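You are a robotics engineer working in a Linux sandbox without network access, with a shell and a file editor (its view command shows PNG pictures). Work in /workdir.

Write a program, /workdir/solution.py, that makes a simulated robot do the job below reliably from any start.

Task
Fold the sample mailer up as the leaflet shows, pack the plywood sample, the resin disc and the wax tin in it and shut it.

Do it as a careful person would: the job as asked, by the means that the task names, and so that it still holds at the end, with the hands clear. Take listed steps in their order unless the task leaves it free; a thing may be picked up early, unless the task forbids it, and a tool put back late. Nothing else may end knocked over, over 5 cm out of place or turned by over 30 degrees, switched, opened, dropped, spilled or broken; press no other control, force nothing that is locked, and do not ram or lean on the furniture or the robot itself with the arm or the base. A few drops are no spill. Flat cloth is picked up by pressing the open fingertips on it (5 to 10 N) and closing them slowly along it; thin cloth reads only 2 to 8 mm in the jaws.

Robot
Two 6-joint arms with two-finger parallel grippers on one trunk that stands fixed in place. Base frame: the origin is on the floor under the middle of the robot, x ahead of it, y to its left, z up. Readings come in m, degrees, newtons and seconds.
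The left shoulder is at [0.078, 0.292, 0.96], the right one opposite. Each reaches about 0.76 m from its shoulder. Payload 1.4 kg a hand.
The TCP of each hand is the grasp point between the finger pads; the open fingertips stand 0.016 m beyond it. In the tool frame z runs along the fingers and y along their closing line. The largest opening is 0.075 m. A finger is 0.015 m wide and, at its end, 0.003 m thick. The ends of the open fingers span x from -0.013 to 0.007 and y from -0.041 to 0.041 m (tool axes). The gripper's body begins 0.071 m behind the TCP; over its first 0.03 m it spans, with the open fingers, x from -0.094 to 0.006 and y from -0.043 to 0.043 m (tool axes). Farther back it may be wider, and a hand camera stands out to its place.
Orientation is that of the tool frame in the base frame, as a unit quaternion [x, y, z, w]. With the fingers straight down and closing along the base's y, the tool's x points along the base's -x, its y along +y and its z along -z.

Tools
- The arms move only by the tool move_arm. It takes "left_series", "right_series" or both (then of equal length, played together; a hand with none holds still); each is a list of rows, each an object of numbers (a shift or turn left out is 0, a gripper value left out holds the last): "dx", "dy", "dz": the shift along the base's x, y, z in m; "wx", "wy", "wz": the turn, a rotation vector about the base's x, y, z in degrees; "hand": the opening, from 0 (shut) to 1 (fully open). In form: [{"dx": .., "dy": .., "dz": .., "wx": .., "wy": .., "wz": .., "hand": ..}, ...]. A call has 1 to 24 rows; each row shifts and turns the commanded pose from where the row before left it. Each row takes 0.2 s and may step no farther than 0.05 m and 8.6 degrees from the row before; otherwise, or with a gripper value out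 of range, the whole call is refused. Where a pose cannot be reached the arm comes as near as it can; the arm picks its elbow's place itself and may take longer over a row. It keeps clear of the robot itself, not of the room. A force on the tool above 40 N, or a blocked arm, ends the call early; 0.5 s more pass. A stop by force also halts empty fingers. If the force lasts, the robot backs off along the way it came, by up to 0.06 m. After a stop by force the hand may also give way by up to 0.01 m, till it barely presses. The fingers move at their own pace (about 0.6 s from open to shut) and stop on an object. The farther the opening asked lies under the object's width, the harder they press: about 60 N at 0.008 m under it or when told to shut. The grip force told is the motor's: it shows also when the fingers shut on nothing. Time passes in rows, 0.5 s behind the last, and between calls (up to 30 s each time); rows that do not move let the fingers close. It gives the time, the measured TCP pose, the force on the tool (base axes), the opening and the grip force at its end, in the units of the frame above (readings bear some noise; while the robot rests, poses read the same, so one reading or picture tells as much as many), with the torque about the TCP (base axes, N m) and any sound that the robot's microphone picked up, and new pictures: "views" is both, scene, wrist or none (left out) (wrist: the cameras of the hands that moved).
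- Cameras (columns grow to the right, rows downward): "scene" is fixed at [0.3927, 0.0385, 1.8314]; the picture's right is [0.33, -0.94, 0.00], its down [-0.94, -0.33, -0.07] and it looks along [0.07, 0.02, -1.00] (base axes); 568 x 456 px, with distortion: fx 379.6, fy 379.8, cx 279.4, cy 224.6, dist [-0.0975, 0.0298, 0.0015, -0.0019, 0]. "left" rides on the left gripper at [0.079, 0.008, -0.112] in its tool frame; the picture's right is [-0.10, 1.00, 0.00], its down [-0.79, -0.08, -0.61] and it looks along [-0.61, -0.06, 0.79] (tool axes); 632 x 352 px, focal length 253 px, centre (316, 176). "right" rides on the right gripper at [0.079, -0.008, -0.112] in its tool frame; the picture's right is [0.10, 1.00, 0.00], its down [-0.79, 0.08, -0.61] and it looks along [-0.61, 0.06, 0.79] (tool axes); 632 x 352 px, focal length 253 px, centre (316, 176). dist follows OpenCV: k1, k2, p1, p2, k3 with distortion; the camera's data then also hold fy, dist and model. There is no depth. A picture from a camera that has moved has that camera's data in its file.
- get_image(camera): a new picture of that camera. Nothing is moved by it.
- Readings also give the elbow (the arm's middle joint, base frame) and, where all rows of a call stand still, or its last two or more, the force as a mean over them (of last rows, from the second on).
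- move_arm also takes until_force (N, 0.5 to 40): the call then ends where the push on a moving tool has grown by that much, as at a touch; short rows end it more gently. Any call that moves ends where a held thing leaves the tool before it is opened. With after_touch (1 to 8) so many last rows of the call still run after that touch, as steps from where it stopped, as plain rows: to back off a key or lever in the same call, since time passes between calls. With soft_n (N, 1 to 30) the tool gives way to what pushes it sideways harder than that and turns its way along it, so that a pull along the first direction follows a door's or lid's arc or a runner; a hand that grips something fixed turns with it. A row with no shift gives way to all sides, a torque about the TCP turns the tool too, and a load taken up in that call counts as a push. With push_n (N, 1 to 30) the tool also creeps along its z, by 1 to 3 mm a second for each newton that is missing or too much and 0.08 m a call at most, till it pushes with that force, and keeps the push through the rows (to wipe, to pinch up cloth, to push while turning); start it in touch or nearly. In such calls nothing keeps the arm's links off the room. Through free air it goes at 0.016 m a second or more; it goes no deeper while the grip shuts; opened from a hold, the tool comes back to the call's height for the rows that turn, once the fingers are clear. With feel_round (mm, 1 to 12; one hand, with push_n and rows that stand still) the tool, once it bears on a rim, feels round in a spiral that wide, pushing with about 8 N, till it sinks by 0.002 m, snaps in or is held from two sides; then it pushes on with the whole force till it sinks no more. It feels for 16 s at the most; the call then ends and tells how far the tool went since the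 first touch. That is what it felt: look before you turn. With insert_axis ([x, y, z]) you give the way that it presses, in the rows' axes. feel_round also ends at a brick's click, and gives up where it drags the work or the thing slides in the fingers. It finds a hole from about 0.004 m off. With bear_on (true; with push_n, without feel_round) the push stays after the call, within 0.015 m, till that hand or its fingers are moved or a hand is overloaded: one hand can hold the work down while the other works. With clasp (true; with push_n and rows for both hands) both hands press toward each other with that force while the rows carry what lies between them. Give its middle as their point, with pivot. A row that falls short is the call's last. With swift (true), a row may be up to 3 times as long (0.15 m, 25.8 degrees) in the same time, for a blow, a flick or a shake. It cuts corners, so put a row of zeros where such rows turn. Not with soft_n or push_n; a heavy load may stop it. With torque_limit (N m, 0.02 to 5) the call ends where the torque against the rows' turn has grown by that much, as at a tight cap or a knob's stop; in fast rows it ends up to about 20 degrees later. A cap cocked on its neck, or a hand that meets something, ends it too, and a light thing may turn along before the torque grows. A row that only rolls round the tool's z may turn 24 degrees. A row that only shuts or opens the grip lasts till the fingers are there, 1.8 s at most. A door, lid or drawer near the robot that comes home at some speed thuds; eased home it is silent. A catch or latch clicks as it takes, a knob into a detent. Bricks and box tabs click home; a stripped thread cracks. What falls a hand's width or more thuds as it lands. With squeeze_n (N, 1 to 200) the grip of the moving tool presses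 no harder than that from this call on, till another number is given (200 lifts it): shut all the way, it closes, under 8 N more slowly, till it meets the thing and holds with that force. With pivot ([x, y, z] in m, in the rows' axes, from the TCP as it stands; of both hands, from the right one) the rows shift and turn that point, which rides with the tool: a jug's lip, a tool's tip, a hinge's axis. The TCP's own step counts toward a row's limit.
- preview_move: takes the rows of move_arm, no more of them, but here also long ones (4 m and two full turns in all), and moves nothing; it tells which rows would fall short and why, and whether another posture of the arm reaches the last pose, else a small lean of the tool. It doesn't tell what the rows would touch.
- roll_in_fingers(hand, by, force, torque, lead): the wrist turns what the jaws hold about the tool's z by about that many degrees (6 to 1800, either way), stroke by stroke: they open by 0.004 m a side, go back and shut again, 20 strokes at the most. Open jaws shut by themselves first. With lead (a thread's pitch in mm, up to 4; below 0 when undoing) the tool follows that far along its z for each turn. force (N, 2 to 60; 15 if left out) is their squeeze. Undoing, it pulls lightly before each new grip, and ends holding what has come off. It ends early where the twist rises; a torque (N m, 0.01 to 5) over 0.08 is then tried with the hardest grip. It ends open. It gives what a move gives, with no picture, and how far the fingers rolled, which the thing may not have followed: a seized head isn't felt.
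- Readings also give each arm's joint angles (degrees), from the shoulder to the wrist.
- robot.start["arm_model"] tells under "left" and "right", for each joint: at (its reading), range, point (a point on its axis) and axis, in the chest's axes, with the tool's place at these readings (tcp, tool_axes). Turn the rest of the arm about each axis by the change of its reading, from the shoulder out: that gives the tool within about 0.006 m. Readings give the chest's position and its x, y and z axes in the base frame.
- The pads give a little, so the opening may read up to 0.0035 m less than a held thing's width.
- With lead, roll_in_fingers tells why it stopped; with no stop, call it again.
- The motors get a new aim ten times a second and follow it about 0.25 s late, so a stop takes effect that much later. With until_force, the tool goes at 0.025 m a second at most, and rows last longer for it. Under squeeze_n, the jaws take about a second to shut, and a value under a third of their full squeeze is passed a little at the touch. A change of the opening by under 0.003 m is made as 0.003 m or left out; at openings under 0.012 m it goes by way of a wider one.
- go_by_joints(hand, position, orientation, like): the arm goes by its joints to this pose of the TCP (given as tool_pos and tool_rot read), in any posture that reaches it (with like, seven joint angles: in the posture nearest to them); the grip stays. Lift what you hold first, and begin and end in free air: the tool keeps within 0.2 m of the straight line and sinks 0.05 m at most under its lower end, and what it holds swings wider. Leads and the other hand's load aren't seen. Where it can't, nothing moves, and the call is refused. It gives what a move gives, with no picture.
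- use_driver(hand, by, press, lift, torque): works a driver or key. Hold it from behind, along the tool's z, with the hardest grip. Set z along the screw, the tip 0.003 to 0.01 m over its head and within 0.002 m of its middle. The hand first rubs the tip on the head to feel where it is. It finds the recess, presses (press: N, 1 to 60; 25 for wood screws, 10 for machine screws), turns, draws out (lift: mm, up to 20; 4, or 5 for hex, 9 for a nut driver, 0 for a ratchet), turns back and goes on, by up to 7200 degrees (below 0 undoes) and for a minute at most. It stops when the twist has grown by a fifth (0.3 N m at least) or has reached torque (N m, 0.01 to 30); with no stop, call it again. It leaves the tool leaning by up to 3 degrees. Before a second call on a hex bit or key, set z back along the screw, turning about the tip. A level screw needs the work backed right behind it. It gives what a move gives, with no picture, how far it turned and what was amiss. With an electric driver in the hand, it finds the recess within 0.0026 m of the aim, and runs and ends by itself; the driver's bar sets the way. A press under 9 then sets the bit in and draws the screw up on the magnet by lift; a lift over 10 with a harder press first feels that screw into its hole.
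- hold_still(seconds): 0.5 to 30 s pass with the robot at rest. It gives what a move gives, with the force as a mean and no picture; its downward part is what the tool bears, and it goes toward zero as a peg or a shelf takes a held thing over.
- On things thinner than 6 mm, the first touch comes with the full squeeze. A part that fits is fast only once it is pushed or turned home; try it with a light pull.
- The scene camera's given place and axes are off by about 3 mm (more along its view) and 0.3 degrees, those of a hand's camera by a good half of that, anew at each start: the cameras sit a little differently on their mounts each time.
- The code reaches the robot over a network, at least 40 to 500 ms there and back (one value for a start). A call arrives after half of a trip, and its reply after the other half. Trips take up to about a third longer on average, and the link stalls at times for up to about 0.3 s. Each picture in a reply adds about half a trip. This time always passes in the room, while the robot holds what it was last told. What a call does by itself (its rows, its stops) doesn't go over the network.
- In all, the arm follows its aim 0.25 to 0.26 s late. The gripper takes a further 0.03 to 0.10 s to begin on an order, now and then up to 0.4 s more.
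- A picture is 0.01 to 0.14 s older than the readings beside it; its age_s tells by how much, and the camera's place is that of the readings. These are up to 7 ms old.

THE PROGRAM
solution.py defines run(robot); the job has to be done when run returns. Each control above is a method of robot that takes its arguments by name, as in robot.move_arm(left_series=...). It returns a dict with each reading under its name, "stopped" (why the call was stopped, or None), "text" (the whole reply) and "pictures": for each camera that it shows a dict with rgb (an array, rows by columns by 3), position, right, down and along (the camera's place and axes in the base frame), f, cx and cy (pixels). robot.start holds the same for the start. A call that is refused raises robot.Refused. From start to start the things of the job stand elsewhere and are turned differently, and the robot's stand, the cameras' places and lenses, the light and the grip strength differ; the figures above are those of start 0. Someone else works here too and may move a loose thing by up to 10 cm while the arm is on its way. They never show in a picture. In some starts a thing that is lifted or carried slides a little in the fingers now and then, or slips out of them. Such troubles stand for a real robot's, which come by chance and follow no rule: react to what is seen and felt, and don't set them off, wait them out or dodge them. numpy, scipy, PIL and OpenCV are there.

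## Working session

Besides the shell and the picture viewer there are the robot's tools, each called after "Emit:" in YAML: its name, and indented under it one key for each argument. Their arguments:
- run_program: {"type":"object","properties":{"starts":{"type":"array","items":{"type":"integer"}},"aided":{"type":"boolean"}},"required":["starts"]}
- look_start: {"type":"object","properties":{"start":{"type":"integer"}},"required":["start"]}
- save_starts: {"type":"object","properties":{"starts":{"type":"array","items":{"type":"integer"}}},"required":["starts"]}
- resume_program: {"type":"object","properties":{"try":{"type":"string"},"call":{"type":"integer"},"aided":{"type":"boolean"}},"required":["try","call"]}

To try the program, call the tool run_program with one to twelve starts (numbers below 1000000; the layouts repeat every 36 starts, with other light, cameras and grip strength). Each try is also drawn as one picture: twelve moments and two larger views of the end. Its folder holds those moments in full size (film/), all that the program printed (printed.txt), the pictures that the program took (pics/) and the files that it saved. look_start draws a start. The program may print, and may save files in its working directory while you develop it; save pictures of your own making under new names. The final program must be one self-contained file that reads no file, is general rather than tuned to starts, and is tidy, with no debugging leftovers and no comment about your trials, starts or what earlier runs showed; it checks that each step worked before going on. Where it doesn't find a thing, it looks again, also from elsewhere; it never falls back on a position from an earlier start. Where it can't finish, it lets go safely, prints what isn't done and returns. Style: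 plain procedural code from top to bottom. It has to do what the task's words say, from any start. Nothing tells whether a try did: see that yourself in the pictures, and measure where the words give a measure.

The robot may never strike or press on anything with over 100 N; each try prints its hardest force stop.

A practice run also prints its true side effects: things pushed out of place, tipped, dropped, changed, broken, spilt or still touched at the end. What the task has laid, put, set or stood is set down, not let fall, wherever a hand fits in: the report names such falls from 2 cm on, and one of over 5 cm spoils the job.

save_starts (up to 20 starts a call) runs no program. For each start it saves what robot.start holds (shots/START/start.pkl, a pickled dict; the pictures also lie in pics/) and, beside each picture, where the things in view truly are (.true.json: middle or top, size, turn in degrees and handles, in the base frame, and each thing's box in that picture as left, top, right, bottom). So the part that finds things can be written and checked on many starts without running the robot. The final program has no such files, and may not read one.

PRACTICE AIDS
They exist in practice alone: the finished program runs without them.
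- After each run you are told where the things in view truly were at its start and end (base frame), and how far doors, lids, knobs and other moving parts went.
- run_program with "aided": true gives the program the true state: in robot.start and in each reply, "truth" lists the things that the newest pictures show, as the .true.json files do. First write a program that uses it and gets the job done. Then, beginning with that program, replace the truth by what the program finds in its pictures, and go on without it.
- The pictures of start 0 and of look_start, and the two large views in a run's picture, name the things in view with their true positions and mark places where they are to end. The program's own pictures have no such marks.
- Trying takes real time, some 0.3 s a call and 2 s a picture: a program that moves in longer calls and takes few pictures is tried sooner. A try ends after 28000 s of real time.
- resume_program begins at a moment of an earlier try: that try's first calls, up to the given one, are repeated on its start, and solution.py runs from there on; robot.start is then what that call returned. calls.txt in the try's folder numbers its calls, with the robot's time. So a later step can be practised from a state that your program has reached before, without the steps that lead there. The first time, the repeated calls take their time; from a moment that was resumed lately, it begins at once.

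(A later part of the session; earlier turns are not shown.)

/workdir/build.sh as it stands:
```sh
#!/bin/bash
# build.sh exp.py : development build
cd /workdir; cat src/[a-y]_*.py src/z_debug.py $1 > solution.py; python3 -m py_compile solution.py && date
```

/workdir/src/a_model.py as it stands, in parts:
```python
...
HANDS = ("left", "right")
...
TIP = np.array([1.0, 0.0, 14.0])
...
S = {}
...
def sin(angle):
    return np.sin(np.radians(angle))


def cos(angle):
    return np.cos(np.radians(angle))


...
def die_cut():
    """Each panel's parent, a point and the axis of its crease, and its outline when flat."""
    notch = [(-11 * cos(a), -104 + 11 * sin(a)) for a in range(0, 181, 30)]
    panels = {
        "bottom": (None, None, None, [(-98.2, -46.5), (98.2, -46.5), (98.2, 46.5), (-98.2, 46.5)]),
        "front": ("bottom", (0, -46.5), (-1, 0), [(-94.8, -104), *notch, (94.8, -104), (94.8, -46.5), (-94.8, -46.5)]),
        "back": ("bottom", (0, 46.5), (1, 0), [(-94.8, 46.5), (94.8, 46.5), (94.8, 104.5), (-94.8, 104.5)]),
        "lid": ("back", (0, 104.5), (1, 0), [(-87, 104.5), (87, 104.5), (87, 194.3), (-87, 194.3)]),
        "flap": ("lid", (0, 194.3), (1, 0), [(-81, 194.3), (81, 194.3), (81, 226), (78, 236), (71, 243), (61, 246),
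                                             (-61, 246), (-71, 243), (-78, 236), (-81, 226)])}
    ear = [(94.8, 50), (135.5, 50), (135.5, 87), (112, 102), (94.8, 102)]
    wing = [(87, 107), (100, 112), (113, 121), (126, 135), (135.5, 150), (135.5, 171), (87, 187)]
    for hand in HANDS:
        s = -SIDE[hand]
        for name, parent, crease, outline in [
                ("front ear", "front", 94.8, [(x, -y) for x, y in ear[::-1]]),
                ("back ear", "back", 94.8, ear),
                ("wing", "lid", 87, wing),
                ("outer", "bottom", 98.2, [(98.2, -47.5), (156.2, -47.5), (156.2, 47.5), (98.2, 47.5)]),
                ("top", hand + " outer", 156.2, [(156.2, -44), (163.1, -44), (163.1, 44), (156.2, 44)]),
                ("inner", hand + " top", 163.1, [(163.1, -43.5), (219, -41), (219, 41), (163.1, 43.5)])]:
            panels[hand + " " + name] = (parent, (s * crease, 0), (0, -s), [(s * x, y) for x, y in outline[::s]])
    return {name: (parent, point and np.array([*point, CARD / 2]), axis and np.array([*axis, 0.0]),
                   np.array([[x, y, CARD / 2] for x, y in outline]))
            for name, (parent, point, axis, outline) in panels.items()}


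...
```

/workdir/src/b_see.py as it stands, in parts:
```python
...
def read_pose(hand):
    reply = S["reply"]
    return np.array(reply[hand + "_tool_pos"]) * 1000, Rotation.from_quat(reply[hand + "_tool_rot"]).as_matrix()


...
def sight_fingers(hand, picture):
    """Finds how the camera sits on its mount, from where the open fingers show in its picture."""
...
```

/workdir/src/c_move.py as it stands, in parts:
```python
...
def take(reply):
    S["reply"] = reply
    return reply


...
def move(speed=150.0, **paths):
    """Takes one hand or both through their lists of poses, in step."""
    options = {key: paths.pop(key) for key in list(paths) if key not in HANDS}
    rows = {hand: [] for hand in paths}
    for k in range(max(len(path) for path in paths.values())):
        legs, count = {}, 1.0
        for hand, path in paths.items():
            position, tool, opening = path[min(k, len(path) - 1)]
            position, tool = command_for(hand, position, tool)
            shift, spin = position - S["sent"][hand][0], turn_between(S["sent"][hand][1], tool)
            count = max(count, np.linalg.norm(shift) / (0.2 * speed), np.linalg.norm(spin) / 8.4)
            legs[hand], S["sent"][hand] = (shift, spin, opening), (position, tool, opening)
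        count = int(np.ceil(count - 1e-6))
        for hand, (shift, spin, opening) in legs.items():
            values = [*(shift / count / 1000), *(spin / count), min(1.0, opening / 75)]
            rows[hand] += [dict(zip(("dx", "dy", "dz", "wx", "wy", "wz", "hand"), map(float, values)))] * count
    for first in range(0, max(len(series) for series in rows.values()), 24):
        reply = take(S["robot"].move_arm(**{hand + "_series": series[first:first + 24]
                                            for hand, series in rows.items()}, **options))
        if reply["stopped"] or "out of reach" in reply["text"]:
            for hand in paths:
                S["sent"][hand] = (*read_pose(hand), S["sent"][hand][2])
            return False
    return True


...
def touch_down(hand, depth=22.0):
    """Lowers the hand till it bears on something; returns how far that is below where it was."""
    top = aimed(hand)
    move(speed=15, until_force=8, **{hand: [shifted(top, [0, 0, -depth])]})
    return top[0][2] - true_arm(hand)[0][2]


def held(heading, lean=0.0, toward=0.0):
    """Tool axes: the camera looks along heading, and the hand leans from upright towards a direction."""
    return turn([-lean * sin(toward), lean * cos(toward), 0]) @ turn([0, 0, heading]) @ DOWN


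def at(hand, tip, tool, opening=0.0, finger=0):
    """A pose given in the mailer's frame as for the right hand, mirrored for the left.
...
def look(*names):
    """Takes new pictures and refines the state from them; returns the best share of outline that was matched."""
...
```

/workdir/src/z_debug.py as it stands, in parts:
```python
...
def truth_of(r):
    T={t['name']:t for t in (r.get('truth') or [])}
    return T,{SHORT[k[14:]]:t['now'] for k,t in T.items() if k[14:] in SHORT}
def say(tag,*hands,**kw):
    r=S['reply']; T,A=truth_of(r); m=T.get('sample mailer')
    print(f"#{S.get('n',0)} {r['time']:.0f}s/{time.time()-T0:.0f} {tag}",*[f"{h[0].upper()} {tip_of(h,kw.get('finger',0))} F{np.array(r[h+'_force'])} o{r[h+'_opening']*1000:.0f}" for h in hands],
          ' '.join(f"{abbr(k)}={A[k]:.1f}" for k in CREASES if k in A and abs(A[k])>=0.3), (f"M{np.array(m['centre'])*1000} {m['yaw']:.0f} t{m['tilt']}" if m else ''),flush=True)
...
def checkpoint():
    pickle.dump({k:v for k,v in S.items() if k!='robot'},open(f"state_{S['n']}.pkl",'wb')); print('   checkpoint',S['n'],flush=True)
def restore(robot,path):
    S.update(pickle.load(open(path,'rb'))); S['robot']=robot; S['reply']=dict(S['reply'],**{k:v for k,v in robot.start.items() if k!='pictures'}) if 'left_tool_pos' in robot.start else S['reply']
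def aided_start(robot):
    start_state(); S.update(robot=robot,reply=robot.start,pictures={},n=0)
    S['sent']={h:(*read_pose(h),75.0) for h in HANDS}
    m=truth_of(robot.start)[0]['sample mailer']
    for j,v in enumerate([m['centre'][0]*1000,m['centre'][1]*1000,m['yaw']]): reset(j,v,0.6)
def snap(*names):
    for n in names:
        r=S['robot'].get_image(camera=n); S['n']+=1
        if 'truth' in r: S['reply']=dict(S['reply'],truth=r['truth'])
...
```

Emit:
run_program:
  starts: [14]
  aided: true

```text
start 14: the program ran to its end; ended at 66 s after 33 calls; force stops 0; side effects: sample box is still touched; picture: runs/019_start14/film.png
truly, at the start (base frame, m): sample mailer middle [0.392, 0.031, 0.741], turned -15.0 degrees; plywood sample middle [0.258, -0.121, 0.749], turned 162.0 degrees; sample mailer inside top [0.393, 0.035, 0.743], turned -15.0 degrees; resin disc middle [0.347, -0.128, 0.748], turned -135.0 degrees; wax tin middle [0.319, 0.36, 0.749], turned -34.0 degrees; sample mailer left lid wing middle [0.326, 0.203, 0.741], turned to 0.0 degrees (shut 90.0, open 0.0); sample mailer left back ear middle [0.3, 0.133, 0.741], turned to 0.0 degrees (shut 90.0, open 0.0); sample mailer lid middle [0.43, 0.176, 0.741], turned to -0.0 degrees (shut 90.0, open 0.0); sample mailer tuck flap middle [0.449, 0.244, 0.741], turned to -0.0 degrees (shut 90.0, open 0.0); sample mailer back wall middle [0.411, 0.104, 0.741], turned to -0.0 degrees (shut 90.0, open 0.0); sample mailer left outer wall middle [0.268, 0.065, 0.741], turned to -0.0 degrees (shut 90.0, open 0.0); sample mailer left wall top middle [0.237, 0.073, 0.741], turned to -0.0 degrees (shut 90.0, open 0.0); sample mailer left inner wall middle [0.207, 0.081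, 0.741], turned to -0.0 degrees (shut 90.0, open 0.0); sample mailer left front ear middle [0.261, -0.01, 0.741], turned to -0.0 degrees (shut 90.0, open 0.0); sample mailer right lid wing middle [0.535, 0.147, 0.741], turned to 0.0 degrees (shut 90.0, open 0.0); sample mailer front wall middle [0.372, -0.041, 0.741], turned to 0.0 degrees (shut 90.0, open 0.0)
truly, at the end (base frame, m): sample mailer middle [0.391, 0.031, 0.741], turned -15.0 degrees; plywood sample middle [0.258, -0.121, 0.749], turned 162.0 degrees; sample mailer inside top [0.392, 0.035, 0.743], turned -15.0 degrees; resin disc middle [0.303, -0.195, 0.748], turned -127.0 degrees; sample mailer back wall middle [0.411, 0.104, 0.741], turned to 0.0 degrees (shut 90.0, open 0.0); sample mailer right back ear middle [0.522, 0.073, 0.742], turned to 0.0 degrees (shut 90.0, open 0.0); sample mailer front wall middle [0.372, -0.041, 0.742], turned to 0.0 degrees (shut 90.0, open 0.0); sample mailer right outer wall middle [0.514, -0.002, 0.742], turned to 0.0 degrees (shut 90.0, open 0.0); sample mailer lid middle [0.43, 0.175, 0.742], turned to -0.0 degrees (shut 90.0, open 0.0); sample mailer right front ear middle [0.483, -0.07, 0.742], turned to 0.0 degrees (shut 90.0, open 0.0); sample mailer right wall top middle [0.546, -0.01, 0.742], turned to -0.0 degrees (shut 90.0, open 0.0); sample mailer right lid wing middle [0.534, 0.147, 0.742], turned to 0.0 degrees (shut 90.0, open 0.0); sample mailer left back ear middle [0.3, 0.133, 0.742], turned to 0.0 degrees (shut 90.0, open 0.0); sample mailer right inner wall middle [0.576, -0.019, 0.742], turned to -0.0 degrees (shut 90.0, open 0.0); sample mailer left front ear middle [0.261, -0.01, 0.742], turned to -0.0 degrees (shut 90.0, open 0.0);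 sample mailer left outer wall middle [0.268, 0.064, 0.742], turned to 0.0 degrees (shut 90.0, open 0.0)
truly, parts that move: sample mailer left lid wing turns from 90 (shut) to 0 (open) degrees: 0 at the start, 0 to 0 on the way, 0 at the end; sample mailer left back ear turns from 90 (shut) to 0 (open) degrees: 0 at the start, 0 to 0 on the way, 0 at the end; sample mailer lid turns from 90 (shut) to 0 (open) degrees: -0 at the start, -0 to -0 on the way, -0 at the end; sample mailer tuck flap turns from 90 (shut) to 0 (open) degrees: -0 at the start, -0 to -0 on the way, -0 at the end; sample mailer back wall turns from 90 (shut) to 0 (open) degrees: -0 at the start, -0 to -0 on the way, 0 at the end; sample mailer left outer wall turns from 90 (shut) to 0 (open) degrees: -0 at the start, -0 to -0 on the way, 0 at the end; sample mailer left wall top turns from 90 (shut) to 0 (open) degrees: -0 at the start, -0 to -0 on the way, -0 at the end; sample mailer left inner wall turns from 90 (shut) to 0 (open) degrees: -0 at the start, -0 to -0 on the way, -0 at the end
#9 11s/18 hold 3.9 L [-28.9  34.7   1.2] F[-0.6  4.3 15.1] o0  M[392.  31. 741.] -15 t0
#13 16s/28 touch 1.9 R [  29.2 -107.9    1.8] F[0.3 0.2 1.5] o40  M[392.  31. 741.] -15 t0
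   checkpoint 13
#14 18s/32 push R [  29.9 -102.1    2.8] F[-3.  -4.2  0.3] o40  M[392.  31. 742.] -15 t0
#15 20s/35 12 R [ 31.3 -96.6  14.1] F[ 1.   0.3 -1.9] o40  M[392.  31. 741.] -15 t0
#16 22s/38 27 R [ 31.4 -92.3  27.7] F[ 1.4 -0.2 -1.7] o40  M[391.  31. 741.] -15 t0
#18 23s/42 free R [  30.3 -110.9   23.6] F[-0.9 -0.4  0.2] o40  M[391.  31. 741.] -15 t0
   checkpoint 18
#19 26s/48 under R [ 29.8 -94.1   7. ] F[-1.7 -0.5  1.1] o30  M[391.  31. 741.] -15 t0
#20 28s/51 45 R [ 29.9 -79.2  32.2] F[ 0.1  0.4 -1.4] o30  M[391.  31. 741.] -15 t0
#21 30s/56   back R [ 30.3 -91.9  13.6] F[-1.6 -0.8  1. ] o50  M[391.  31. 741.] -15 t0
#22 33s/62 70 R [ 30.2 -62.6  45.2] F[-2.6 -1.1  1.7] o30  M[391.  31. 741.] -15 t0
#23 36s/68   back R [ 30.2 -82.   32.1] F[-4.1 -1.9  0.4] o50  M[391.  31. 741.] -15 t0
#24 39s/75 90 R [ 31.5 -47.1  47.3] F[-3.1 -2.9  0.6] o30  M[391.  31. 741.] -15 t0
#25 40s/79   back R [ 30.8 -69.7  41.5] F[-1.  -0.6  0. ] o50  M[391.  31. 741.] -15 t0
#26 44s/84 105 R [ 30.9 -36.1  46.1] F[-1.6 -0.9  0.6] o30  M[391.  31. 741.] -15 t0
#27 45s/87   back R [ 30.6 -59.2  44.6] F[-1.6 -1.  -0.7] o50  M[391.  31. 741.] -15 t0
   checkpoint 27
#28 48s/92 120 R [ 31.2 -24.6  41.8] F[-5.4 -3.   0.4] o30  M[391.  31. 741.] -15 t0
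#29 50s/96   back R [ 30.  -48.   45.2] F[ 0.6  1.3 -0.9] o50  M[391.  31. 741.] -15 t0
#30 52s/100 135 R [ 30.7 -14.7  34.2] F[-2.4 -2.2  0.5] o30  M[391.  31. 741.] -15 t0
#31 54s/104   back R [ 30.8 -35.2  44.1] F[-1.3 -0.9 -1.2] o50  M[391.  31. 741.] -15 t0
#33 65s/122 wait  M[391.  31. 741.] -15 t0
   checkpoint 33
```

```bash
cd /workdir
cat > exp.py <<'EOF'
def experiment(robot):
    restore(robot,'/workdir/runs/019_start14/state_13.pkl'); T=held(0,12,270); f=1 if (T@[0,1,0])[1]<0 else -1
    for lean,push,dz,up,speed in ((12,6,0,4,250),(12,10,0,4,250),(6,6,0,4,250),(6,10,0,4,250),(6,14,0,5,250),(6,10,0,25,250),(12,10,0,25,250)):
        P=lambda r,z:at('right',(30,-46.5-r,z),held(0,lean,270),40,f)
        move(right=[P(63,10)]); z0=10-touch_down('right'); print('---',lean,push,dz,up,speed,'z0',round(z0,1))
        move(speed=20,right=[P(63,z0),P(57.5-push,z0+dz)]); say(f'push','right',finger=f)
        move(speed=speed,right=[P(57.5-push-up*up/100,z0+up)]); say('up','right',finger=f)
        take(robot.hold_still(seconds=1)); say('wait','right',finger=f)
        if truth_of(S['reply'])[1].get('front',0)>8: break
        move(right=[P(63,10)])
    checkpoint()
EOF
./build.sh exp.py
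```

```text
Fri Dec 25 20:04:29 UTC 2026
```

Emit:
resume_program:
  try: "019_start14"
  call: 13
  aided: true

```text
start 14: the program ran to its end; ended at 80 s after 42 calls; force stops 0; side effects: none; picture: runs/020_start14/film.png
truly, at the start (base frame, m): sample mailer middle [0.392, 0.031, 0.741], turned -15.0 degrees; plywood sample middle [0.258, -0.121, 0.749], turned 162.0 degrees; sample mailer inside top [0.393, 0.035, 0.743], turned -15.0 degrees; resin disc middle [0.347, -0.128, 0.748], turned -135.0 degrees; wax tin middle [0.319, 0.36, 0.749], turned -34.0 degrees; sample mailer left lid wing middle [0.326, 0.203, 0.741], turned to 0.0 degrees (shut 90.0, open 0.0); sample mailer left back ear middle [0.3, 0.133, 0.741], turned to 0.0 degrees (shut 90.0, open 0.0); sample mailer lid middle [0.43, 0.176, 0.741], turned to -0.0 degrees (shut 90.0, open 0.0); sample mailer tuck flap middle [0.449, 0.244, 0.741], turned to -0.0 degrees (shut 90.0, open 0.0); sample mailer back wall middle [0.411, 0.104, 0.741], turned to -0.0 degrees (shut 90.0, open 0.0); sample mailer left outer wall middle [0.268, 0.065, 0.741], turned to -0.0 degrees (shut 90.0, open 0.0); sample mailer left wall top middle [0.237, 0.073, 0.741], turned to -0.0 degrees (shut 90.0, open 0.0); sample mailer left inner wall middle [0.207, 0.081, 0.741], turned to -0.0 degrees (shut 90.0, open 0.0); sample mailer left front ear middle [0.261, -0.01, 0.741], turned to -0.0 degrees (shut 90.0, open 0.0); sample mailer right lid wing middle [0.535, 0.147, 0.741], turned to 0.0 degrees (shut 90.0, open 0.0); sample mailer front wall middle [0.372, -0.041, 0.741], turned to 0.0 degrees (shut 90.0, open 0.0)
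truly, at the end (base frame, m): sample mailer middle [0.394, 0.042, 0.742], turned -14.0 degrees; plywood sample middle [0.258, -0.121, 0.749], turned 162.0 degrees; sample mailer inside top [0.395, 0.046, 0.743], turned -14.0 degrees; resin disc middle [0.303, -0.195, 0.748], turned -127.0 degrees; wax tin middle [0.319, 0.36, 0.749], turned -34.0 degrees; sample mailer front wall middle [0.376, -0.031, 0.742], turned to -0.0 degrees (shut 90.0, open 0.0); sample mailer back wall middle [0.413, 0.115, 0.742], turned to 0.0 degrees (shut 90.0, open 0.0); sample mailer right back ear middle [0.524, 0.085, 0.742], turned to 0.0 degrees (shut 90.0, open 0.0); sample mailer right front ear middle [0.488, -0.058, 0.742], turned to 0.0 degrees (shut 90.0, open 0.0); sample mailer right outer wall middle [0.518, 0.01, 0.742], turned to 0.0 degrees (shut 90.0, open 0.0); sample mailer right wall top middle [0.549, 0.002, 0.742], turned to -0.0 degrees (shut 90.0, open 0.0); sample mailer lid middle [0.431, 0.187, 0.741], turned to 0.0 degrees (shut 90.0, open 0.0); sample mailer right lid wing middle [0.536, 0.16, 0.742], turned to 0.0 degrees (shut 90.0, open 0.0); sample mailer left front ear middle [0.265, -0.001, 0.742], turned to 0.0 degrees (shut 90.0, open 0.0); sample mailer right inner wall middle [0.58, -0.006, 0.742], turned to -0.0 degrees (shut 90.0, open 0.0); sample mailer left back ear middle [0.301, 0.142, 0.742], turned to 0.0 degrees (shut 90.0, open 0.0)
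truly, parts that move: sample mailer left lid wing turns from 90 (shut) to 0 (open) degrees: 0 at the start, 0 to 0 on the way, 0 at the end; sample mailer left back ear turns from 90 (shut) to 0 (open) degrees: 0 at the start, 0 to 0 on the way, 0 at the end; sample mailer lid turns from 90 (shut) to 0 (open) degrees: -0 at the start, -0 to -0 on the way, 0 at the end; sample mailer tuck flap turns from 90 (shut) to 0 (open) degrees: -0 at the start, -0 to -0 on the way, -0 at the end; sample mailer back wall turns from 90 (shut) to 0 (open) degrees: -0 at the start, -0 to -0 on the way, 0 at the end; sample mailer left outer wall turns from 90 (shut) to 0 (open) degrees: -0 at the start, -0 to -0 on the way, -0 at the end; sample mailer left wall top turns from 90 (shut) to 0 (open) degrees: -0 at the start, -0 to -0 on the way, -0 at the end; sample mailer left inner wall turns from 90 (shut) to 0 (open) degrees: -0 at the start, -0 to -0 on the way, -0 at the end
--- 12 6 0 4 250 z0 1.9
#16 21s/35 push R [ 29.8 -99.5   1.7] F[-3.  -2.7  2.4] o40  M[392.  35. 741.] -15 t0
#17 22s/36 up R [ 30.6 -99.3   4.2] F[ 0.5  1.  -1.6] o40  M[392.  35. 742.] -15 t0
#18 24s/40 wait R [ 30.6 -99.2   4.2] F[ 0.3 -0.1 -1. ] o40  M[392.  35. 742.] -15 t0
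--- 12 10 0 4 250 z0 1.8
#22 30s/49 push R [  29.1 -100.5    1.6] F[-2.2 -3.5  3.3] o40  M[392.  35. 742.] -15 t0
#23 32s/52 up R [ 30.  -97.1   3.8] F[ 3.3  0.4 -1.6] o40  M[393.  36. 741.] -15 t0
#24 34s/55 wait R [ 29.9 -97.1   3.7] F[ 1.8  0.2 -0.7] o40  M[393.  36. 742.] -15 t0
--- 6 6 0 4 250 z0 1.5
#28 39s/64 push R [  30.3 -100.9    2. ] F[ 5.6  2.  -0.1] o40  M[393.  37. 742.] -15 t0
#29 40s/66 up R [ 30.7 -99.7   4.2] F[ 0.2 -0.1 -1.4] o40  M[393.  37. 742.] -15 t0
#30 42s/69 wait R [ 30.8 -99.6   4.2] F[ 0.   0.  -1.9] o40  M[393.  37. 742.] -15 t0
--- 6 10 0 4 250 z0 1.8
#34 48s/75 push R [ 30.3 -96.6   2.2] F[-2.2 -2.   1.5] o40  M[393.  37. 742.] -15 t0
#35 49s/77 up R [ 30.5 -95.2   4.1] F[-3.7 -1.6 -0.4] o40  M[394.  38. 742.] -15 t0
#36 51s/80 wait R [ 30.7 -95.1   4.2] F[-0.9 -0.5 -1.5] o40  M[394.  38. 742.] -15 t0
--- 6 14 0 5 250 z0 1.7
#40 58s/87 push R [ 31.1 -91.8   2. ] F[-3.4 -2.3  0.1] o40  M[394.  41. 742.] -14 t0
#41 59s/90 up R [ 31.2 -91.6   4.9] F[ 0.4 -0.2 -1.4] o40  M[394.  42. 742.] -14 t0
#42 60s/92 wait R [ 31.3 -91.5   4.9] F[ 0.  0. -2.] o40  M[394.  42. 742.] -14 t0
--- 6 10 0 25 250 z0 1.7
#46 67s/98 push R [ 29.3 -98.2   1.5] F[-3.9 -3.5  1.9] o40  M[394.  42. 742.] -14 t0
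#47 68s/99 up R [ 31.1 -89.   25.1] F[ 3.5  1.9 -2.2] o40  M[394.  42. 742.] -14 t0
#48 69s/101 wait R [ 31.1 -88.7  25. ] F[ 1.2 -0.1 -0.8] o40  M[394.  42. 742.] -14 t0
--- 12 10 0 25 250 z0 1.9
#52 76s/108 push R [ 30.9 -96.5   1.7] F[-3.2 -3.   2.6] o40  M[394.  42. 742.] -14 t0
#53 76s/110 up R [ 31.3 -89.5  24.5] F[ 0.8 -0.2 -1.7] o40  M[394.  42. 742.] -14 t0
#54 78s/112 wait R [ 31.2 -89.4  24.5] F[-0.5  0.2 -1.7] o40  M[394.  42. 742.] -14 t0
   checkpoint 55
```

```bash
cd /workdir; python3 - <<'EOF'
import pickle,numpy as np
np.set_printoptions(precision=1,suppress=True,linewidth=200)
for run in ('019_start14','020_start14'):
    for n,sent,r,x in pickle.load(open(f'runs/{run}/moves.pkl','rb'))[:14]:
        print(run[:3],n,np.array(r['left_force']),np.array(r['left_tool_pos'])*1000,sent['left'][0],'|',r['stopped'])
EOF
```

```text
019 1 [ 3.5 -1.   0.6] [418.  121.6 884.6] [417.2 121.2 883.5] | None
019 4 [-5.1  2.1  1.1] [438.6  64.1 809.4] [439.2  63.8 808.4] | None
019 7 [-6.6  3.   1.9] [435.1  52.8 774. ] [435.4  52.4 772.7] | None
019 8 [-0.1 -0.3  3.2] [435.5  52.9 762.7] [435.6  52.3 750.8] | stopped in row 8 (left hand): the force on the tool changed by as much as was asked; the commanded pose now lies on the row's line, as far along as the tool got
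019 9 [-0.6  4.3 15.1] [434.6  52.3 759.9] [435.6  52.3 750.7] | None
019 10 [-1.2  2.5 15.5] [434.5  52.3 760. ] [435.6  52.3 750.7] | None
019 12 [-0.7  3.9 15.7] [434.5  52.3 760. ] [435.6  52.3 750.7] | None
019 13 [-0.5  1.4  4.8] [435.1  52.4 762.4] [435.6  52.3 750.7] | stopped in row 7 (right hand): the force on the tool changed by as much as was asked; the commanded pose now lies on the row's line, as far along as the tool got
019 14 [0.8 0.8 4.7] [435.2  52.4 762.4] [435.6  52.3 750.7] | None
019 15 [0.2 1.1 3.2] [435.2  52.4 762.4] [435.6  52.3 750.7] | None
019 16 [-0.2  2.1  4.1] [435.2  52.4 762.4] [435.6  52.3 750.7] | None
019 17 [0.2 0.7 2.4] [435.2  52.4 762.4] [435.6  52.3 750.7] | None
019 19 [ 0.  -0.1  3.5] [435.1  52.4 762.4] [435.6  52.3 750.7] | None
019 20 [0.2 0.3 3.9] [435.1  52.4 762.4] [435.6  52.3 750.7] | None
020 14 [1.1 0.8 4. ] [435.4  52.3 762.3] [435.6  52.3 750.7] | None
020 15 [-3.6  2.5  1.2] [435.5  52.3 763.2] [435.6  52.3 750.7] | stopped in row 6 (right hand): the force on the tool changed by as much as was asked; the commanded pose now lies on the row's line, as far along as the tool got
020 16 [-2.6  0.2  1.5] [435.5  52.2 763.1] [435.6  52.3 750.7] | None
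020 17 [-3.3  1.5  0.9] [435.5  52.2 763.1] [435.6  52.3 750.7] | None
020 18 [-2.1  1.4  1.5] [435.5  52.1 763.1] [435.6  52.3 750.7] | None
020 19 [-1.8  0.5  0.7] [435.5  52.1 763.1] [435.6  52.3 750.7] | None
020 20 [-1.7  0.8  0.4] [435.5  52.1 763. ] [435.6  52.3 750.7] | None
020 21 [-3.2  1.6  0.3] [435.9  51.8 763.7] [435.6  52.3 750.7] | stopped in row 6 (right hand): the force on the tool changed by as much as was asked; the commanded pose now lies on the row's line, as far along as the tool got
020 22 [-2.2  2.3  0.9] [435.8  51.5 763.7] [435.6  52.3 750.7] | None
020 23 [-2.4  2.3  0.7] [435.8  51.5 763.7] [435.6  52.3 750.7] | None
020 24 [-2.3  0.7  0.5] [435.8  51.5 763.7] [435.6  52.3 750.7] | None
020 25 [-0.5  1.3  0.6] [435.9  51.5 763.7] [435.6  52.3 750.7] | None
020 26 [-1.7 -0.7  0.4] [435.9  51.5 763.7] [435.6  52.3 750.7] | None
020 27 [ 0.2  0.2 -0.1] [436.   51.4 763.8] [435.6  52.3 750.7] | stopped in row 6 (right hand): the force on the tool changed by as much as was asked; the commanded pose now lies on the row's line, as far along as the tool got
```

```bash
cd /workdir
python3 - <<'EOF'
c=open('src/c_move.py').read()
c=c.replace('''            for hand in paths:
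                S["sent"][hand] = (*read_pose(hand), S["sent"][hand][2])''','''            for hand in HANDS:
                S["sent"][hand] = (*read_pose(hand), S["sent"][hand][2])''')
open('src/c_move.py','w').write(c)
EOF
cat > exp.py <<'EOF'
def experiment(robot):
    restore(robot,'/workdir/runs/019_start14/state_13.pkl'); T=held(0,12,270); f=1 if (T@[0,1,0])[1]<0 else -1
    S['sent']['left']=(*read_pose('left'),0.0)
    def bear():
        r=take(robot.move_arm(left_series=[{}]*5,push_n=14,bear_on=True)); say('bear','left')
    bear()
    for lean,push,dz,up,speed in ((12,6,0,4,250),(12,10,0,4,250),(6,6,0,4,250),(6,10,0,4,250),(6,14,0,5,250),(6,10,0,25,250),(12,10,0,25,250)):
        P=lambda r,z:at('right',(30,-46.5-r,z),held(0,lean,270),40,f)
        move(right=[P(63,10)]); z0=10-touch_down('right'); print('---',lean,push,dz,up,speed,'z0',round(z0,1),S['reply']['left_force'])
        if S['reply']['left_force'][2]<9: bear()
        move(speed=20,right=[P(63,z0),P(57.5-push,z0+dz)]); say(f'push','right','left',finger=f)
        move(speed=speed,right=[P(57.5-push-up*up/100,z0+up)]); say('up','right',finger=f)
        take(robot.hold_still(seconds=1)); say('wait','right',finger=f)
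        if truth_of(S['reply'])[1].get('front',0)>8: break
        move(right=[P(63,10)])
    checkpoint()
EOF
./build.sh exp.py
```

```text
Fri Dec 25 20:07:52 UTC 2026
```

Emit:
resume_program:
  try: "019_start14"
  call: 13
  aided: true

```text
start 14: the program ran to its end; ended at 81 s after 43 calls; force stops 0; side effects: sample box is still touched; picture: runs/021_start14/film.png
truly, at the start (base frame, m): sample mailer middle [0.392, 0.031, 0.741], turned -15.0 degrees; plywood sample middle [0.258, -0.121, 0.749], turned 162.0 degrees; sample mailer inside top [0.393, 0.035, 0.743], turned -15.0 degrees; resin disc middle [0.347, -0.128, 0.748], turned -135.0 degrees; wax tin middle [0.319, 0.36, 0.749], turned -34.0 degrees; sample mailer left lid wing middle [0.326, 0.203, 0.741], turned to 0.0 degrees (shut 90.0, open 0.0); sample mailer left back ear middle [0.3, 0.133, 0.741], turned to 0.0 degrees (shut 90.0, open 0.0); sample mailer lid middle [0.43, 0.176, 0.741], turned to -0.0 degrees (shut 90.0, open 0.0); sample mailer tuck flap middle [0.449, 0.244, 0.741], turned to -0.0 degrees (shut 90.0, open 0.0); sample mailer back wall middle [0.411, 0.104, 0.741], turned to -0.0 degrees (shut 90.0, open 0.0); sample mailer left outer wall middle [0.268, 0.065, 0.741], turned to -0.0 degrees (shut 90.0, open 0.0); sample mailer left wall top middle [0.237, 0.073, 0.741], turned to -0.0 degrees (shut 90.0, open 0.0); sample mailer left inner wall middle [0.207, 0.081, 0.741], turned to -0.0 degrees (shut 90.0, open 0.0); sample mailer left front ear middle [0.261, -0.01, 0.741], turned to -0.0 degrees (shut 90.0, open 0.0); sample mailer right lid wing middle [0.535, 0.147, 0.741], turned to 0.0 degrees (shut 90.0, open 0.0);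 sample mailer front wall middle [0.372, -0.041, 0.741], turned to 0.0 degrees (shut 90.0, open 0.0)
truly, at the end (base frame, m): sample mailer middle [0.391, 0.03, 0.741], turned -15.0 degrees; plywood sample middle [0.258, -0.121, 0.749], turned 162.0 degrees; sample mailer inside top [0.392, 0.034, 0.743], turned -15.0 degrees; resin disc middle [0.303, -0.195, 0.748], turned -127.0 degrees; sample mailer front wall middle [0.371, -0.042, 0.742], turned to 0.6 degrees (shut 90.0, open 0.0); sample mailer back wall middle [0.411, 0.103, 0.742], turned to 0.4 degrees (shut 90.0, open 0.0); sample mailer right back ear middle [0.521, 0.071, 0.742], turned to 0.1 degrees (shut 90.0, open 0.0); sample mailer right front ear middle [0.482, -0.071, 0.742], turned to 0.0 degrees (shut 90.0, open 0.0); sample mailer right outer wall middle [0.514, -0.003, 0.742], turned to 0.4 degrees (shut 90.0, open 0.0); sample mailer lid middle [0.43, 0.175, 0.742], turned to 0.2 degrees (shut 90.0, open 0.0); sample mailer right wall top middle [0.545, -0.012, 0.742], turned to -0.0 degrees (shut 90.0, open 0.0); sample mailer right lid wing middle [0.534, 0.146, 0.742], turned to 0.0 degrees (shut 90.0, open 0.0); sample mailer left front ear middle [0.26, -0.011, 0.742], turned to -0.0 degrees (shut 90.0, open 0.0); sample mailer left back ear middle [0.299, 0.132, 0.742], turned to 0.0 degrees (shut 90.0, open 0.0); sample mailer right inner wall middle [0.575, -0.02, 0.742], turned to -0.0 degrees (shut 90.0, open 0.0); sample mailer left outer wall middle [0.268, 0.064, 0.742], turned to 0.2 degrees (shut 90.0, open 0.0)
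truly, parts that move: sample mailer left lid wing turns from 90 (shut) to 0 (open) degrees: 0 at the start, 0 to 0 on the way, 0 at the end; sample mailer left back ear turns from 90 (shut) to 0 (open) degrees: 0 at the start, 0 to 0 on the way, 0 at the end; sample mailer lid turns from 90 (shut) to 0 (open) degrees: -0 at the start, -0 to 0.4 on the way, 0.2 at the end; sample mailer tuck flap turns from 90 (shut) to 0 (open) degrees: -0 at the start, -0 to -0 on the way, -0 at the end; sample mailer back wall turns from 90 (shut) to 0 (open) degrees: -0 at the start, -0 to 5.8 on the way, 0.4 at the end; sample mailer left outer wall turns from 90 (shut) to 0 (open) degrees: -0 at the start, -0 to 0.6 on the way, 0.2 at the end; sample mailer left wall top turns from 90 (shut) to 0 (open) degrees: -0 at the start, -0 to -0 on the way, -0 at the end; sample mailer left inner wall turns from 90 (shut) to 0 (open) degrees: -0 at the start, -0 to -0 on the way, -0 at the end
 front=0.3 M[391.  31. 741.] -15 t0
#19 26s/22 wait R [  29.8 -102.4    3.3] F[-0.4 -2.2 -1.3] o40 front=0.3 M[391.  31. 741.] -15 t0
--- 12 10 0 4 250 z0 1.6 [0.9, 5.4, 15.6]
#23 32s/35 push R [  29.2 -102.3    2. ] F[-1.5 -4.5  1.8] o40 L [-28.8  33.5   1.4] F[ 1.8  4.9 15.6] o0 front=0.3 M[391.  31. 741.] -15 t0
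#24 33s/38 up R [  29.4 -102.1    2.7] F[-0.7 -3.1 -1.1] o40 front=0.6 M[391.  31. 741.] -15 t0
#25 35s/41 wait R [  29.4 -102.1    2.7] F[-0.6 -3.6 -1.1] o40 front=0.6 M[391.  31. 741.] -15 t0
--- 6 6 0 4 250 z0 1.8 [1.8, 4.3, 16.0]
#29 41s/53 push R [  30.5 -102.8    1.6] F[-4.7 -3.9  0.8] o40 L [-28.9  33.3   1.4] F[ 2.   5.3 15.8] o0 front=0.4 M[391.  31. 741.] -15 t0
#30 42s/55 up R [  30.6 -102.4    3.5] F[-0.2 -1.7 -3.9] o40 front=0.9 M[391.  31. 741.] -15 t0
#31 44s/59 wait R [  30.5 -102.5    3.3] F[ 1.  -1.5 -3.1] o40 front=0.9 M[391.  31. 741.] -15 t0
--- 6 10 0 4 250 z0 1.6 [2.2, 4.6, 16.0]
#35 50s/70 push R [  28.3 -102.1    1.7] F[-4.8 -7.1  2.8] o40 L [-28.7  33.    1.3] F[ 1.8  4.2 15.2] o0 front=1.1 M[391.  31. 741.] -15 t0
#36 51s/72 up R [  28.6 -102.2    2.9] F[ 1.8 -0.6 -2.6] o40 front=1.5 M[391.  31. 742.] -15 t0
#37 53s/76 wait R [  28.6 -102.2    2.9] F[ 2.1 -1.2 -2.5] o40 front=1.6 M[391.  31. 742.] -15 t0
--- 6 14 0 5 250 z0 1.5 [0.3, 4.1, 15.4]
#41 59s/88 push R [  30.1 -102.     2.4] F[-2.7 -6.3  3.8] o40 L [-28.7  33.1   1.2] F[ 1.9  4.5 15.4] o0 front=1.1 M[391.  31. 741.] -15 t0
#42 60s/90 up R [  30.5 -102.     4.4] F[-1.5 -5.8 -3.5] o40 front=2.3 M[391.  31. 742.] -15 t0
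#43 62s/93 wait R [  30.5 -102.     4.3] F[-1.8 -4.  -1.7] o40 front=2.3 M[391.  31. 742.] -15 t0
--- 6 10 0 25 250 z0 1.7 [0.4, 4.6, 15.8]
#47 68s/104 push R [  28.8 -102.2    1.8] F[-4.9 -5.7  2. ] o40 L [-28.6  32.9   1.3] F[ 0.8  3.2 16.1] o0 front=1.1 M[391.  31. 741.] -15 t0
#48 69s/107 up R [  29.3 -100.4   23.3] F[-0.9 -4.7 -3.5] o40 front=6.7 back=5.7 LO=0.6 RO=0.9 M[391.  31. 746.] -15 t6
#49 71s/110 wait R [  29.2 -100.4   23.3] F[ 0.4 -4.  -2.5] o40 front=6.7 back=5.8 LO=0.6 RO=0.9 M[391.  31. 746.] -15 t6
--- 12 10 0 25 250 z0 1.9 [1.4, 4.0, 17.2]
#53 77s/121 push R [  29.2 -103.     1.4] F[-4.2 -5.8  2.5] o40 L [-28.5  32.7   1.1] F[ 0.8  4.7 15.9] o0 lid=0.4 LO=0.3 RO=0.5 M[391.  30. 741.] -15 t0
#54 78s/123 up R [ 29.9 -92.7  24. ] F[ 2.4  1.  -2. ] o40 front=0.6 back=0.4 RO=0.4 M[391.  30. 741.] -15 t0
#55 80s/127 wait R [ 29.7 -91.2  24.6] F[ 2.3  0.2 -0.4] o40 front=0.6 back=0.4 RO=0.4 M[391.  30. 741.] -15 t0
   checkpoint 56
```

```bash
cd /workdir
cat > exp.py <<'EOF'
def bear(hand,n=14):
    take(S['robot'].move_arm(**{hand+'_series':[{}]*6},push_n=n,bear_on=True)); S['sent'][hand]=(*read_pose(hand),S['sent'][hand][2]); say('bear',hand)
def experiment(robot):
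    aided_start(robot); S['edge']=190
    H=held(180,28,90); T=held(0,6,270); f=1 if (T@[0,1,0])[1]<0 else -1
    move(left=[at('left',(0,90,130),H,50)],right=[at('right',(30,-120,130),T,50)]); look('left','right')
    move(left=[at('left',(-30,10,30),H,0)],right=[at('right',(30,-114,40),T,50)]); look('left','right')
    move(left=[at('left',(-30,2,8),H,0)]); bear('left')
    P=lambda r,z,lean=6,o=50:at('right',(30,-46.5-r,z),held(0,lean,270),o,f)
    move(right=[P(63,10)])
    z0=10-touch_down('right'); say(f'touch {z0:.1f}','right',finger=f); checkpoint()
    move(speed=20,right=[P(63,z0),P(45,z0+.3)]); say(f'push','right',finger=f)
    arc=lambda a,r,*k:P(r*cos(a),z0+57*sin(a)*r/57+(57-r)*sin(a)*.5,*k)
    for a in (6,12,18,24,30,36):
        move(speed=50,right=[arc(a,46)]); say(f'{a}','right',finger=f)
    move(speed=30,right=[arc(30,68)]); snap('right'); say('free','right',finger=f); checkpoint()
    arc=lambda a,r,*k:P(r*cos(a),z0+r*sin(a),*k)
    move(right=[P(66,z0+5,35,30),P(48,z0+5,35,30)],speed=60); say('under','right',finger=f)
    L=lambda a:arc(a,45,max(20,min(35,90-a)),30)
    last=15
    for a in (45,70,90,105,120,130):
        move(right=[L(b) for b in range(last,a+1,10)]+[L(a)],speed=60); say(f'{a}','right',finger=f)
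        last=max(10,a-35)
        move(right=[L(b) for b in range(a,a-31,-10)]+[arc(a-40,45,max(20,min(35,90-a)),50)],speed=60); say(f'  back','right',finger=f)
        if a==105: checkpoint()
    take(robot.hold_still(seconds=10)); snap('right'); say('wait'); checkpoint()
EOF
./build.sh exp.py
```

```text
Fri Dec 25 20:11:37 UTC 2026
```

Emit:
run_program:
  starts: [14]
  aided: true

```text
start 14: the program ran to its end; ended at 65 s after 34 calls; force stops 0; side effects: sample box is still touched; picture: runs/022_start14/film.png
truly, at the start (base frame, m): sample mailer middle [0.392, 0.031, 0.741], turned -15.0 degrees; plywood sample middle [0.258, -0.121, 0.749], turned 162.0 degrees; sample mailer inside top [0.393, 0.035, 0.743], turned -15.0 degrees; resin disc middle [0.347, -0.128, 0.748], turned -135.0 degrees; wax tin middle [0.319, 0.36, 0.749], turned -34.0 degrees; sample mailer left lid wing middle [0.326, 0.203, 0.741], turned to 0.0 degrees (shut 90.0, open 0.0); sample mailer left back ear middle [0.3, 0.133, 0.741], turned to 0.0 degrees (shut 90.0, open 0.0); sample mailer lid middle [0.43, 0.176, 0.741], turned to -0.0 degrees (shut 90.0, open 0.0); sample mailer tuck flap middle [0.449, 0.244, 0.741], turned to -0.0 degrees (shut 90.0, open 0.0); sample mailer back wall middle [0.411, 0.104, 0.741], turned to -0.0 degrees (shut 90.0, open 0.0); sample mailer left outer wall middle [0.268, 0.065, 0.741], turned to -0.0 degrees (shut 90.0, open 0.0); sample mailer left wall top middle [0.237, 0.073, 0.741], turned to -0.0 degrees (shut 90.0, open 0.0); sample mailer left inner wall middle [0.207, 0.081, 0.741], turned to -0.0 degrees (shut 90.0, open 0.0); sample mailer left front ear middle [0.261, -0.01, 0.741], turned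 to -0.0 degrees (shut 90.0, open 0.0); sample mailer right lid wing middle [0.535, 0.147, 0.741], turned to 0.0 degrees (shut 90.0, open 0.0); sample mailer front wall middle [0.372, -0.041, 0.741], turned to 0.0 degrees (shut 90.0, open 0.0)
truly, at the end (base frame, m): sample mailer middle [0.39, 0.028, 0.741], turned -15.0 degrees; plywood sample middle [0.258, -0.121, 0.749], turned 162.0 degrees; sample mailer inside top [0.391, 0.032, 0.743], turned -15.0 degrees; resin disc middle [0.347, -0.128, 0.748], turned -135.0 degrees; sample mailer back wall middle [0.41, 0.101, 0.741], turned to 0.0 degrees (shut 90.0, open 0.0); sample mailer front wall middle [0.37, -0.045, 0.742], turned to 0.7 degrees (shut 90.0, open 0.0); sample mailer right outer wall middle [0.513, -0.006, 0.742], turned to 0.0 degrees (shut 90.0, open 0.0); sample mailer right back ear middle [0.521, 0.069, 0.742], turned to 0.0 degrees (shut 90.0, open 0.0); sample mailer right front ear middle [0.482, -0.074, 0.742], turned to 0.0 degrees (shut 90.0, open 0.0); sample mailer right wall top middle [0.544, -0.015, 0.742], turned to -0.0 degrees (shut 90.0, open 0.0); sample mailer lid middle [0.43, 0.172, 0.742], turned to -0.0 degrees (shut 90.0, open 0.0); sample mailer right inner wall middle [0.575, -0.023, 0.742], turned to -0.0 degrees (shut 90.0, open 0.0); sample mailer right lid wing middle [0.534, 0.143, 0.742], turned to 0.0 degrees (shut 90.0, open 0.0); sample mailer left front ear middle [0.26, -0.013, 0.742], turned to -0.0 degrees (shut 90.0, open 0.0); sample mailer left outer wall middle [0.267, 0.062, 0.741], turned to 0.0 degrees (shut 90.0, open 0.0); sample mailer left back ear middle [0.299, 0.13, 0.742], turned to 0.0 degrees (shut 90.0, open 0.0)
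truly, parts that move: sample mailer left lid wing turns from 90 (shut) to 0 (open) degrees: 0 at the start, 0 to 0 on the way, 0 at the end; sample mailer left back ear turns from 90 (shut) to 0 (open) degrees: 0 at the start, 0 to 0 on the way, 0 at the end; sample mailer lid turns from 90 (shut) to 0 (open) degrees: -0 at the start, -0 to -0 on the way, -0 at the end; sample mailer tuck flap turns from 90 (shut) to 0 (open) degrees: -0 at the start, -0 to -0 on the way, -0 at the end; sample mailer back wall turns from 90 (shut) to 0 (open) degrees: -0 at the start, -0 to -0 on the way, 0 at the end; sample mailer left outer wall turns from 90 (shut) to 0 (open) degrees: -0 at the start, -0 to -0 on the way, 0 at the end; sample mailer left wall top turns from 90 (shut) to 0 (open) degrees: -0 at the start, -0 to -0 on the way, -0 at the end; sample mailer left inner wall turns from 90 (shut) to 0 (open) degrees: -0 at the start, -0 to -0 on the way, -0 at the end
#8 10s/17 bear L [-29.7  -2.5   2.5] F[ 0.2  5.6 13.9] o0  M[391.  31. 741.] -15 t0
#10 13s/27 touch 1.8 R [  30.1 -108.     1.6] F[1.4 0.2 1.5] o50  M[391.  31. 741.] -15 t0
   checkpoint 10
#11 15s/31 push R [  29.8 -102.1    2.1] F[-3.7 -4.8  1.4] o50  M[391.  31. 741.] -15 t0
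#12 16s/34 6 R [  30.1 -102.     5.1] F[ 3.5 -0.1 -3.3] o50 front=1.8 M[391.  31. 741.] -15 t0
#13 17s/36 12 R [ 29.8 -96.2  10.4] F[ 1.3 -0.1 -1.8] o50 front=1.1 M[391.  31. 741.] -15 t0
#14 18s/39 18 R [ 31.  -92.4  15.3] F[ 0.1 -0.4 -1.4] o50 front=1.1 M[391.  31. 741.] -15 t0
#15 19s/41 24 R [ 31.  -90.4  20.5] F[ 0.2 -1.1 -1.9] o50 front=1.1 M[391.  30. 741.] -15 t0
#16 20s/44 30 R [ 31.1 -88.3  25.8] F[ 3.6  1.3 -2.4] o50 front=1.1 M[391.  30. 741.] -15 t0
#17 22s/46 36 R [ 30.7 -86.3  30.2] F[-0.7 -0.3 -1.8] o50 front=1.1 M[391.  30. 741.] -15 t0
#19 23s/54 free R [  29.9 -107.2   31.7] F[ 3.1  2.7 -0.6] o50 front=1.1 M[391.  30. 741.] -15 t0
   checkpoint 19
#20 26s/59 under R [ 29.8 -95.7   6.1] F[-1.4 -1.5  1.3] o30 front=1.1 M[391.  30. 741.] -15 t0
#21 28s/63 45 R [ 29.9 -79.4  32.1] F[-0.5 -0.1 -1.4] o30 front=1.1 M[391.  30. 741.] -15 t0
#22 30s/69   back R [ 30.  -92.7   6. ] F[-2.3 -1.2  1. ] o50 front=0.7 M[391.  30. 741.] -15 t0
#23 33s/75 70 R [ 29.8 -63.1  44.7] F[-2.5 -1.8  0.2] o30 front=0.7 M[391.  30. 741.] -15 t0
#24 35s/82   back R [ 29.3 -87.1  24. ] F[-5.  -3.2  1.9] o50 front=0.7 M[391.  29. 741.] -15 t0
#25 38s/88 90 R [ 30.1 -46.7  46.8] F[-3.6 -2.9  0.5] o30 front=0.7 M[391.  29. 741.] -15 t0
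#26 40s/92   back R [ 30.3 -76.4  36.4] F[-4.  -1.8 -0.3] o50 front=0.7 M[391.  29. 741.] -15 t0
#27 43s/98 105 R [ 29.6 -35.6  45.6] F[-2.1 -1.9  1.2] o30 front=0.7 M[391.  29. 741.] -15 t0
#28 45s/102   back R [ 29.5 -67.6  40.4] F[ 1.1  0.3 -1.4] o50 front=0.7 M[391.  29. 741.] -15 t0
   checkpoint 28
#29 47s/109 120 R [ 30.  -24.4  41.1] F[-2.6 -2.1  0.7] o30 front=0.7 M[391.  29. 741.] -15 t0
#30 49s/115   back R [ 30.6 -55.4  44.9] F[ 1.6  1.2 -1.3] o50 front=0.7 M[391.  28. 741.] -15 t0
#31 51s/121 130 R [ 29.1 -22.6  37.3] F[-2.  -5.7  6. ] o30 front=0.7 M[391.  28. 741.] -15 t0
#32 53s/125   back R [ 30.3 -47.4  45.2] F[ 0.6 -0.2 -2.7] o50 front=0.7 M[391.  28. 741.] -15 t0
#34 64s/147 wait front=0.7 M[390.  28. 741.] -15 t0
   checkpoint 34
```

```bash
cd /workdir
cat > exp.py <<'EOF'
def experiment(robot):
    restore(robot,'/workdir/runs/022_start14/state_10.pkl'); T=held(0,6,270); f=1 if (T@[0,1,0])[1]<0 else -1
    P=lambda r,z,lean=6,o=50:at('right',(30,-46.5-r,z),held(0,lean,270),o,f)
    z0=1.8
    for push in (18,24,30):
        move(speed=40,right=[P(63,z0),P(57.5-push,z0+.3)]); say(f'push {push}','right','left',finger=f)
        move(speed=250,right=[P(57.5-push,z0+24)]); say('up','right',finger=f)
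        move(speed=100,right=[P(68,z0+26)]); say('free','right',finger=f)
        if truth_of(S['reply'])[1].get('front',0)>6: break
        move(right=[P(63,10)]); z0=10-touch_down('right')
    else: return
    snap('right'); checkpoint()
    arc=lambda a,r,*k:P(r*cos(a),z0+r*sin(a),*k)
    move(right=[P(66,z0+4,35,30),P(48,z0+4,35,30)],speed=60); say('under','right',finger=f)
    L=lambda a:arc(a,45,max(20,min(35,90-a)),30)
    last=15
    for a in (45,70,90,105,120):
        move(right=[L(b) for b in range(last,a+1,10)]+[L(a)],speed=60); say(f'{a}','right',finger=f)
        last=max(10,a-35)
        move(right=[L(b) for b in range(a,a-31,-10)]+[arc(a-40,45,max(20,min(35,90-a)),50)],speed=60); say(f'  back','right',finger=f)
        if a==105: checkpoint()
    take(robot.hold_still(seconds=10)); snap('right'); say('wait'); checkpoint()
EOF
./build.sh exp.py
```

```text
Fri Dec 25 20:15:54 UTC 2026
```

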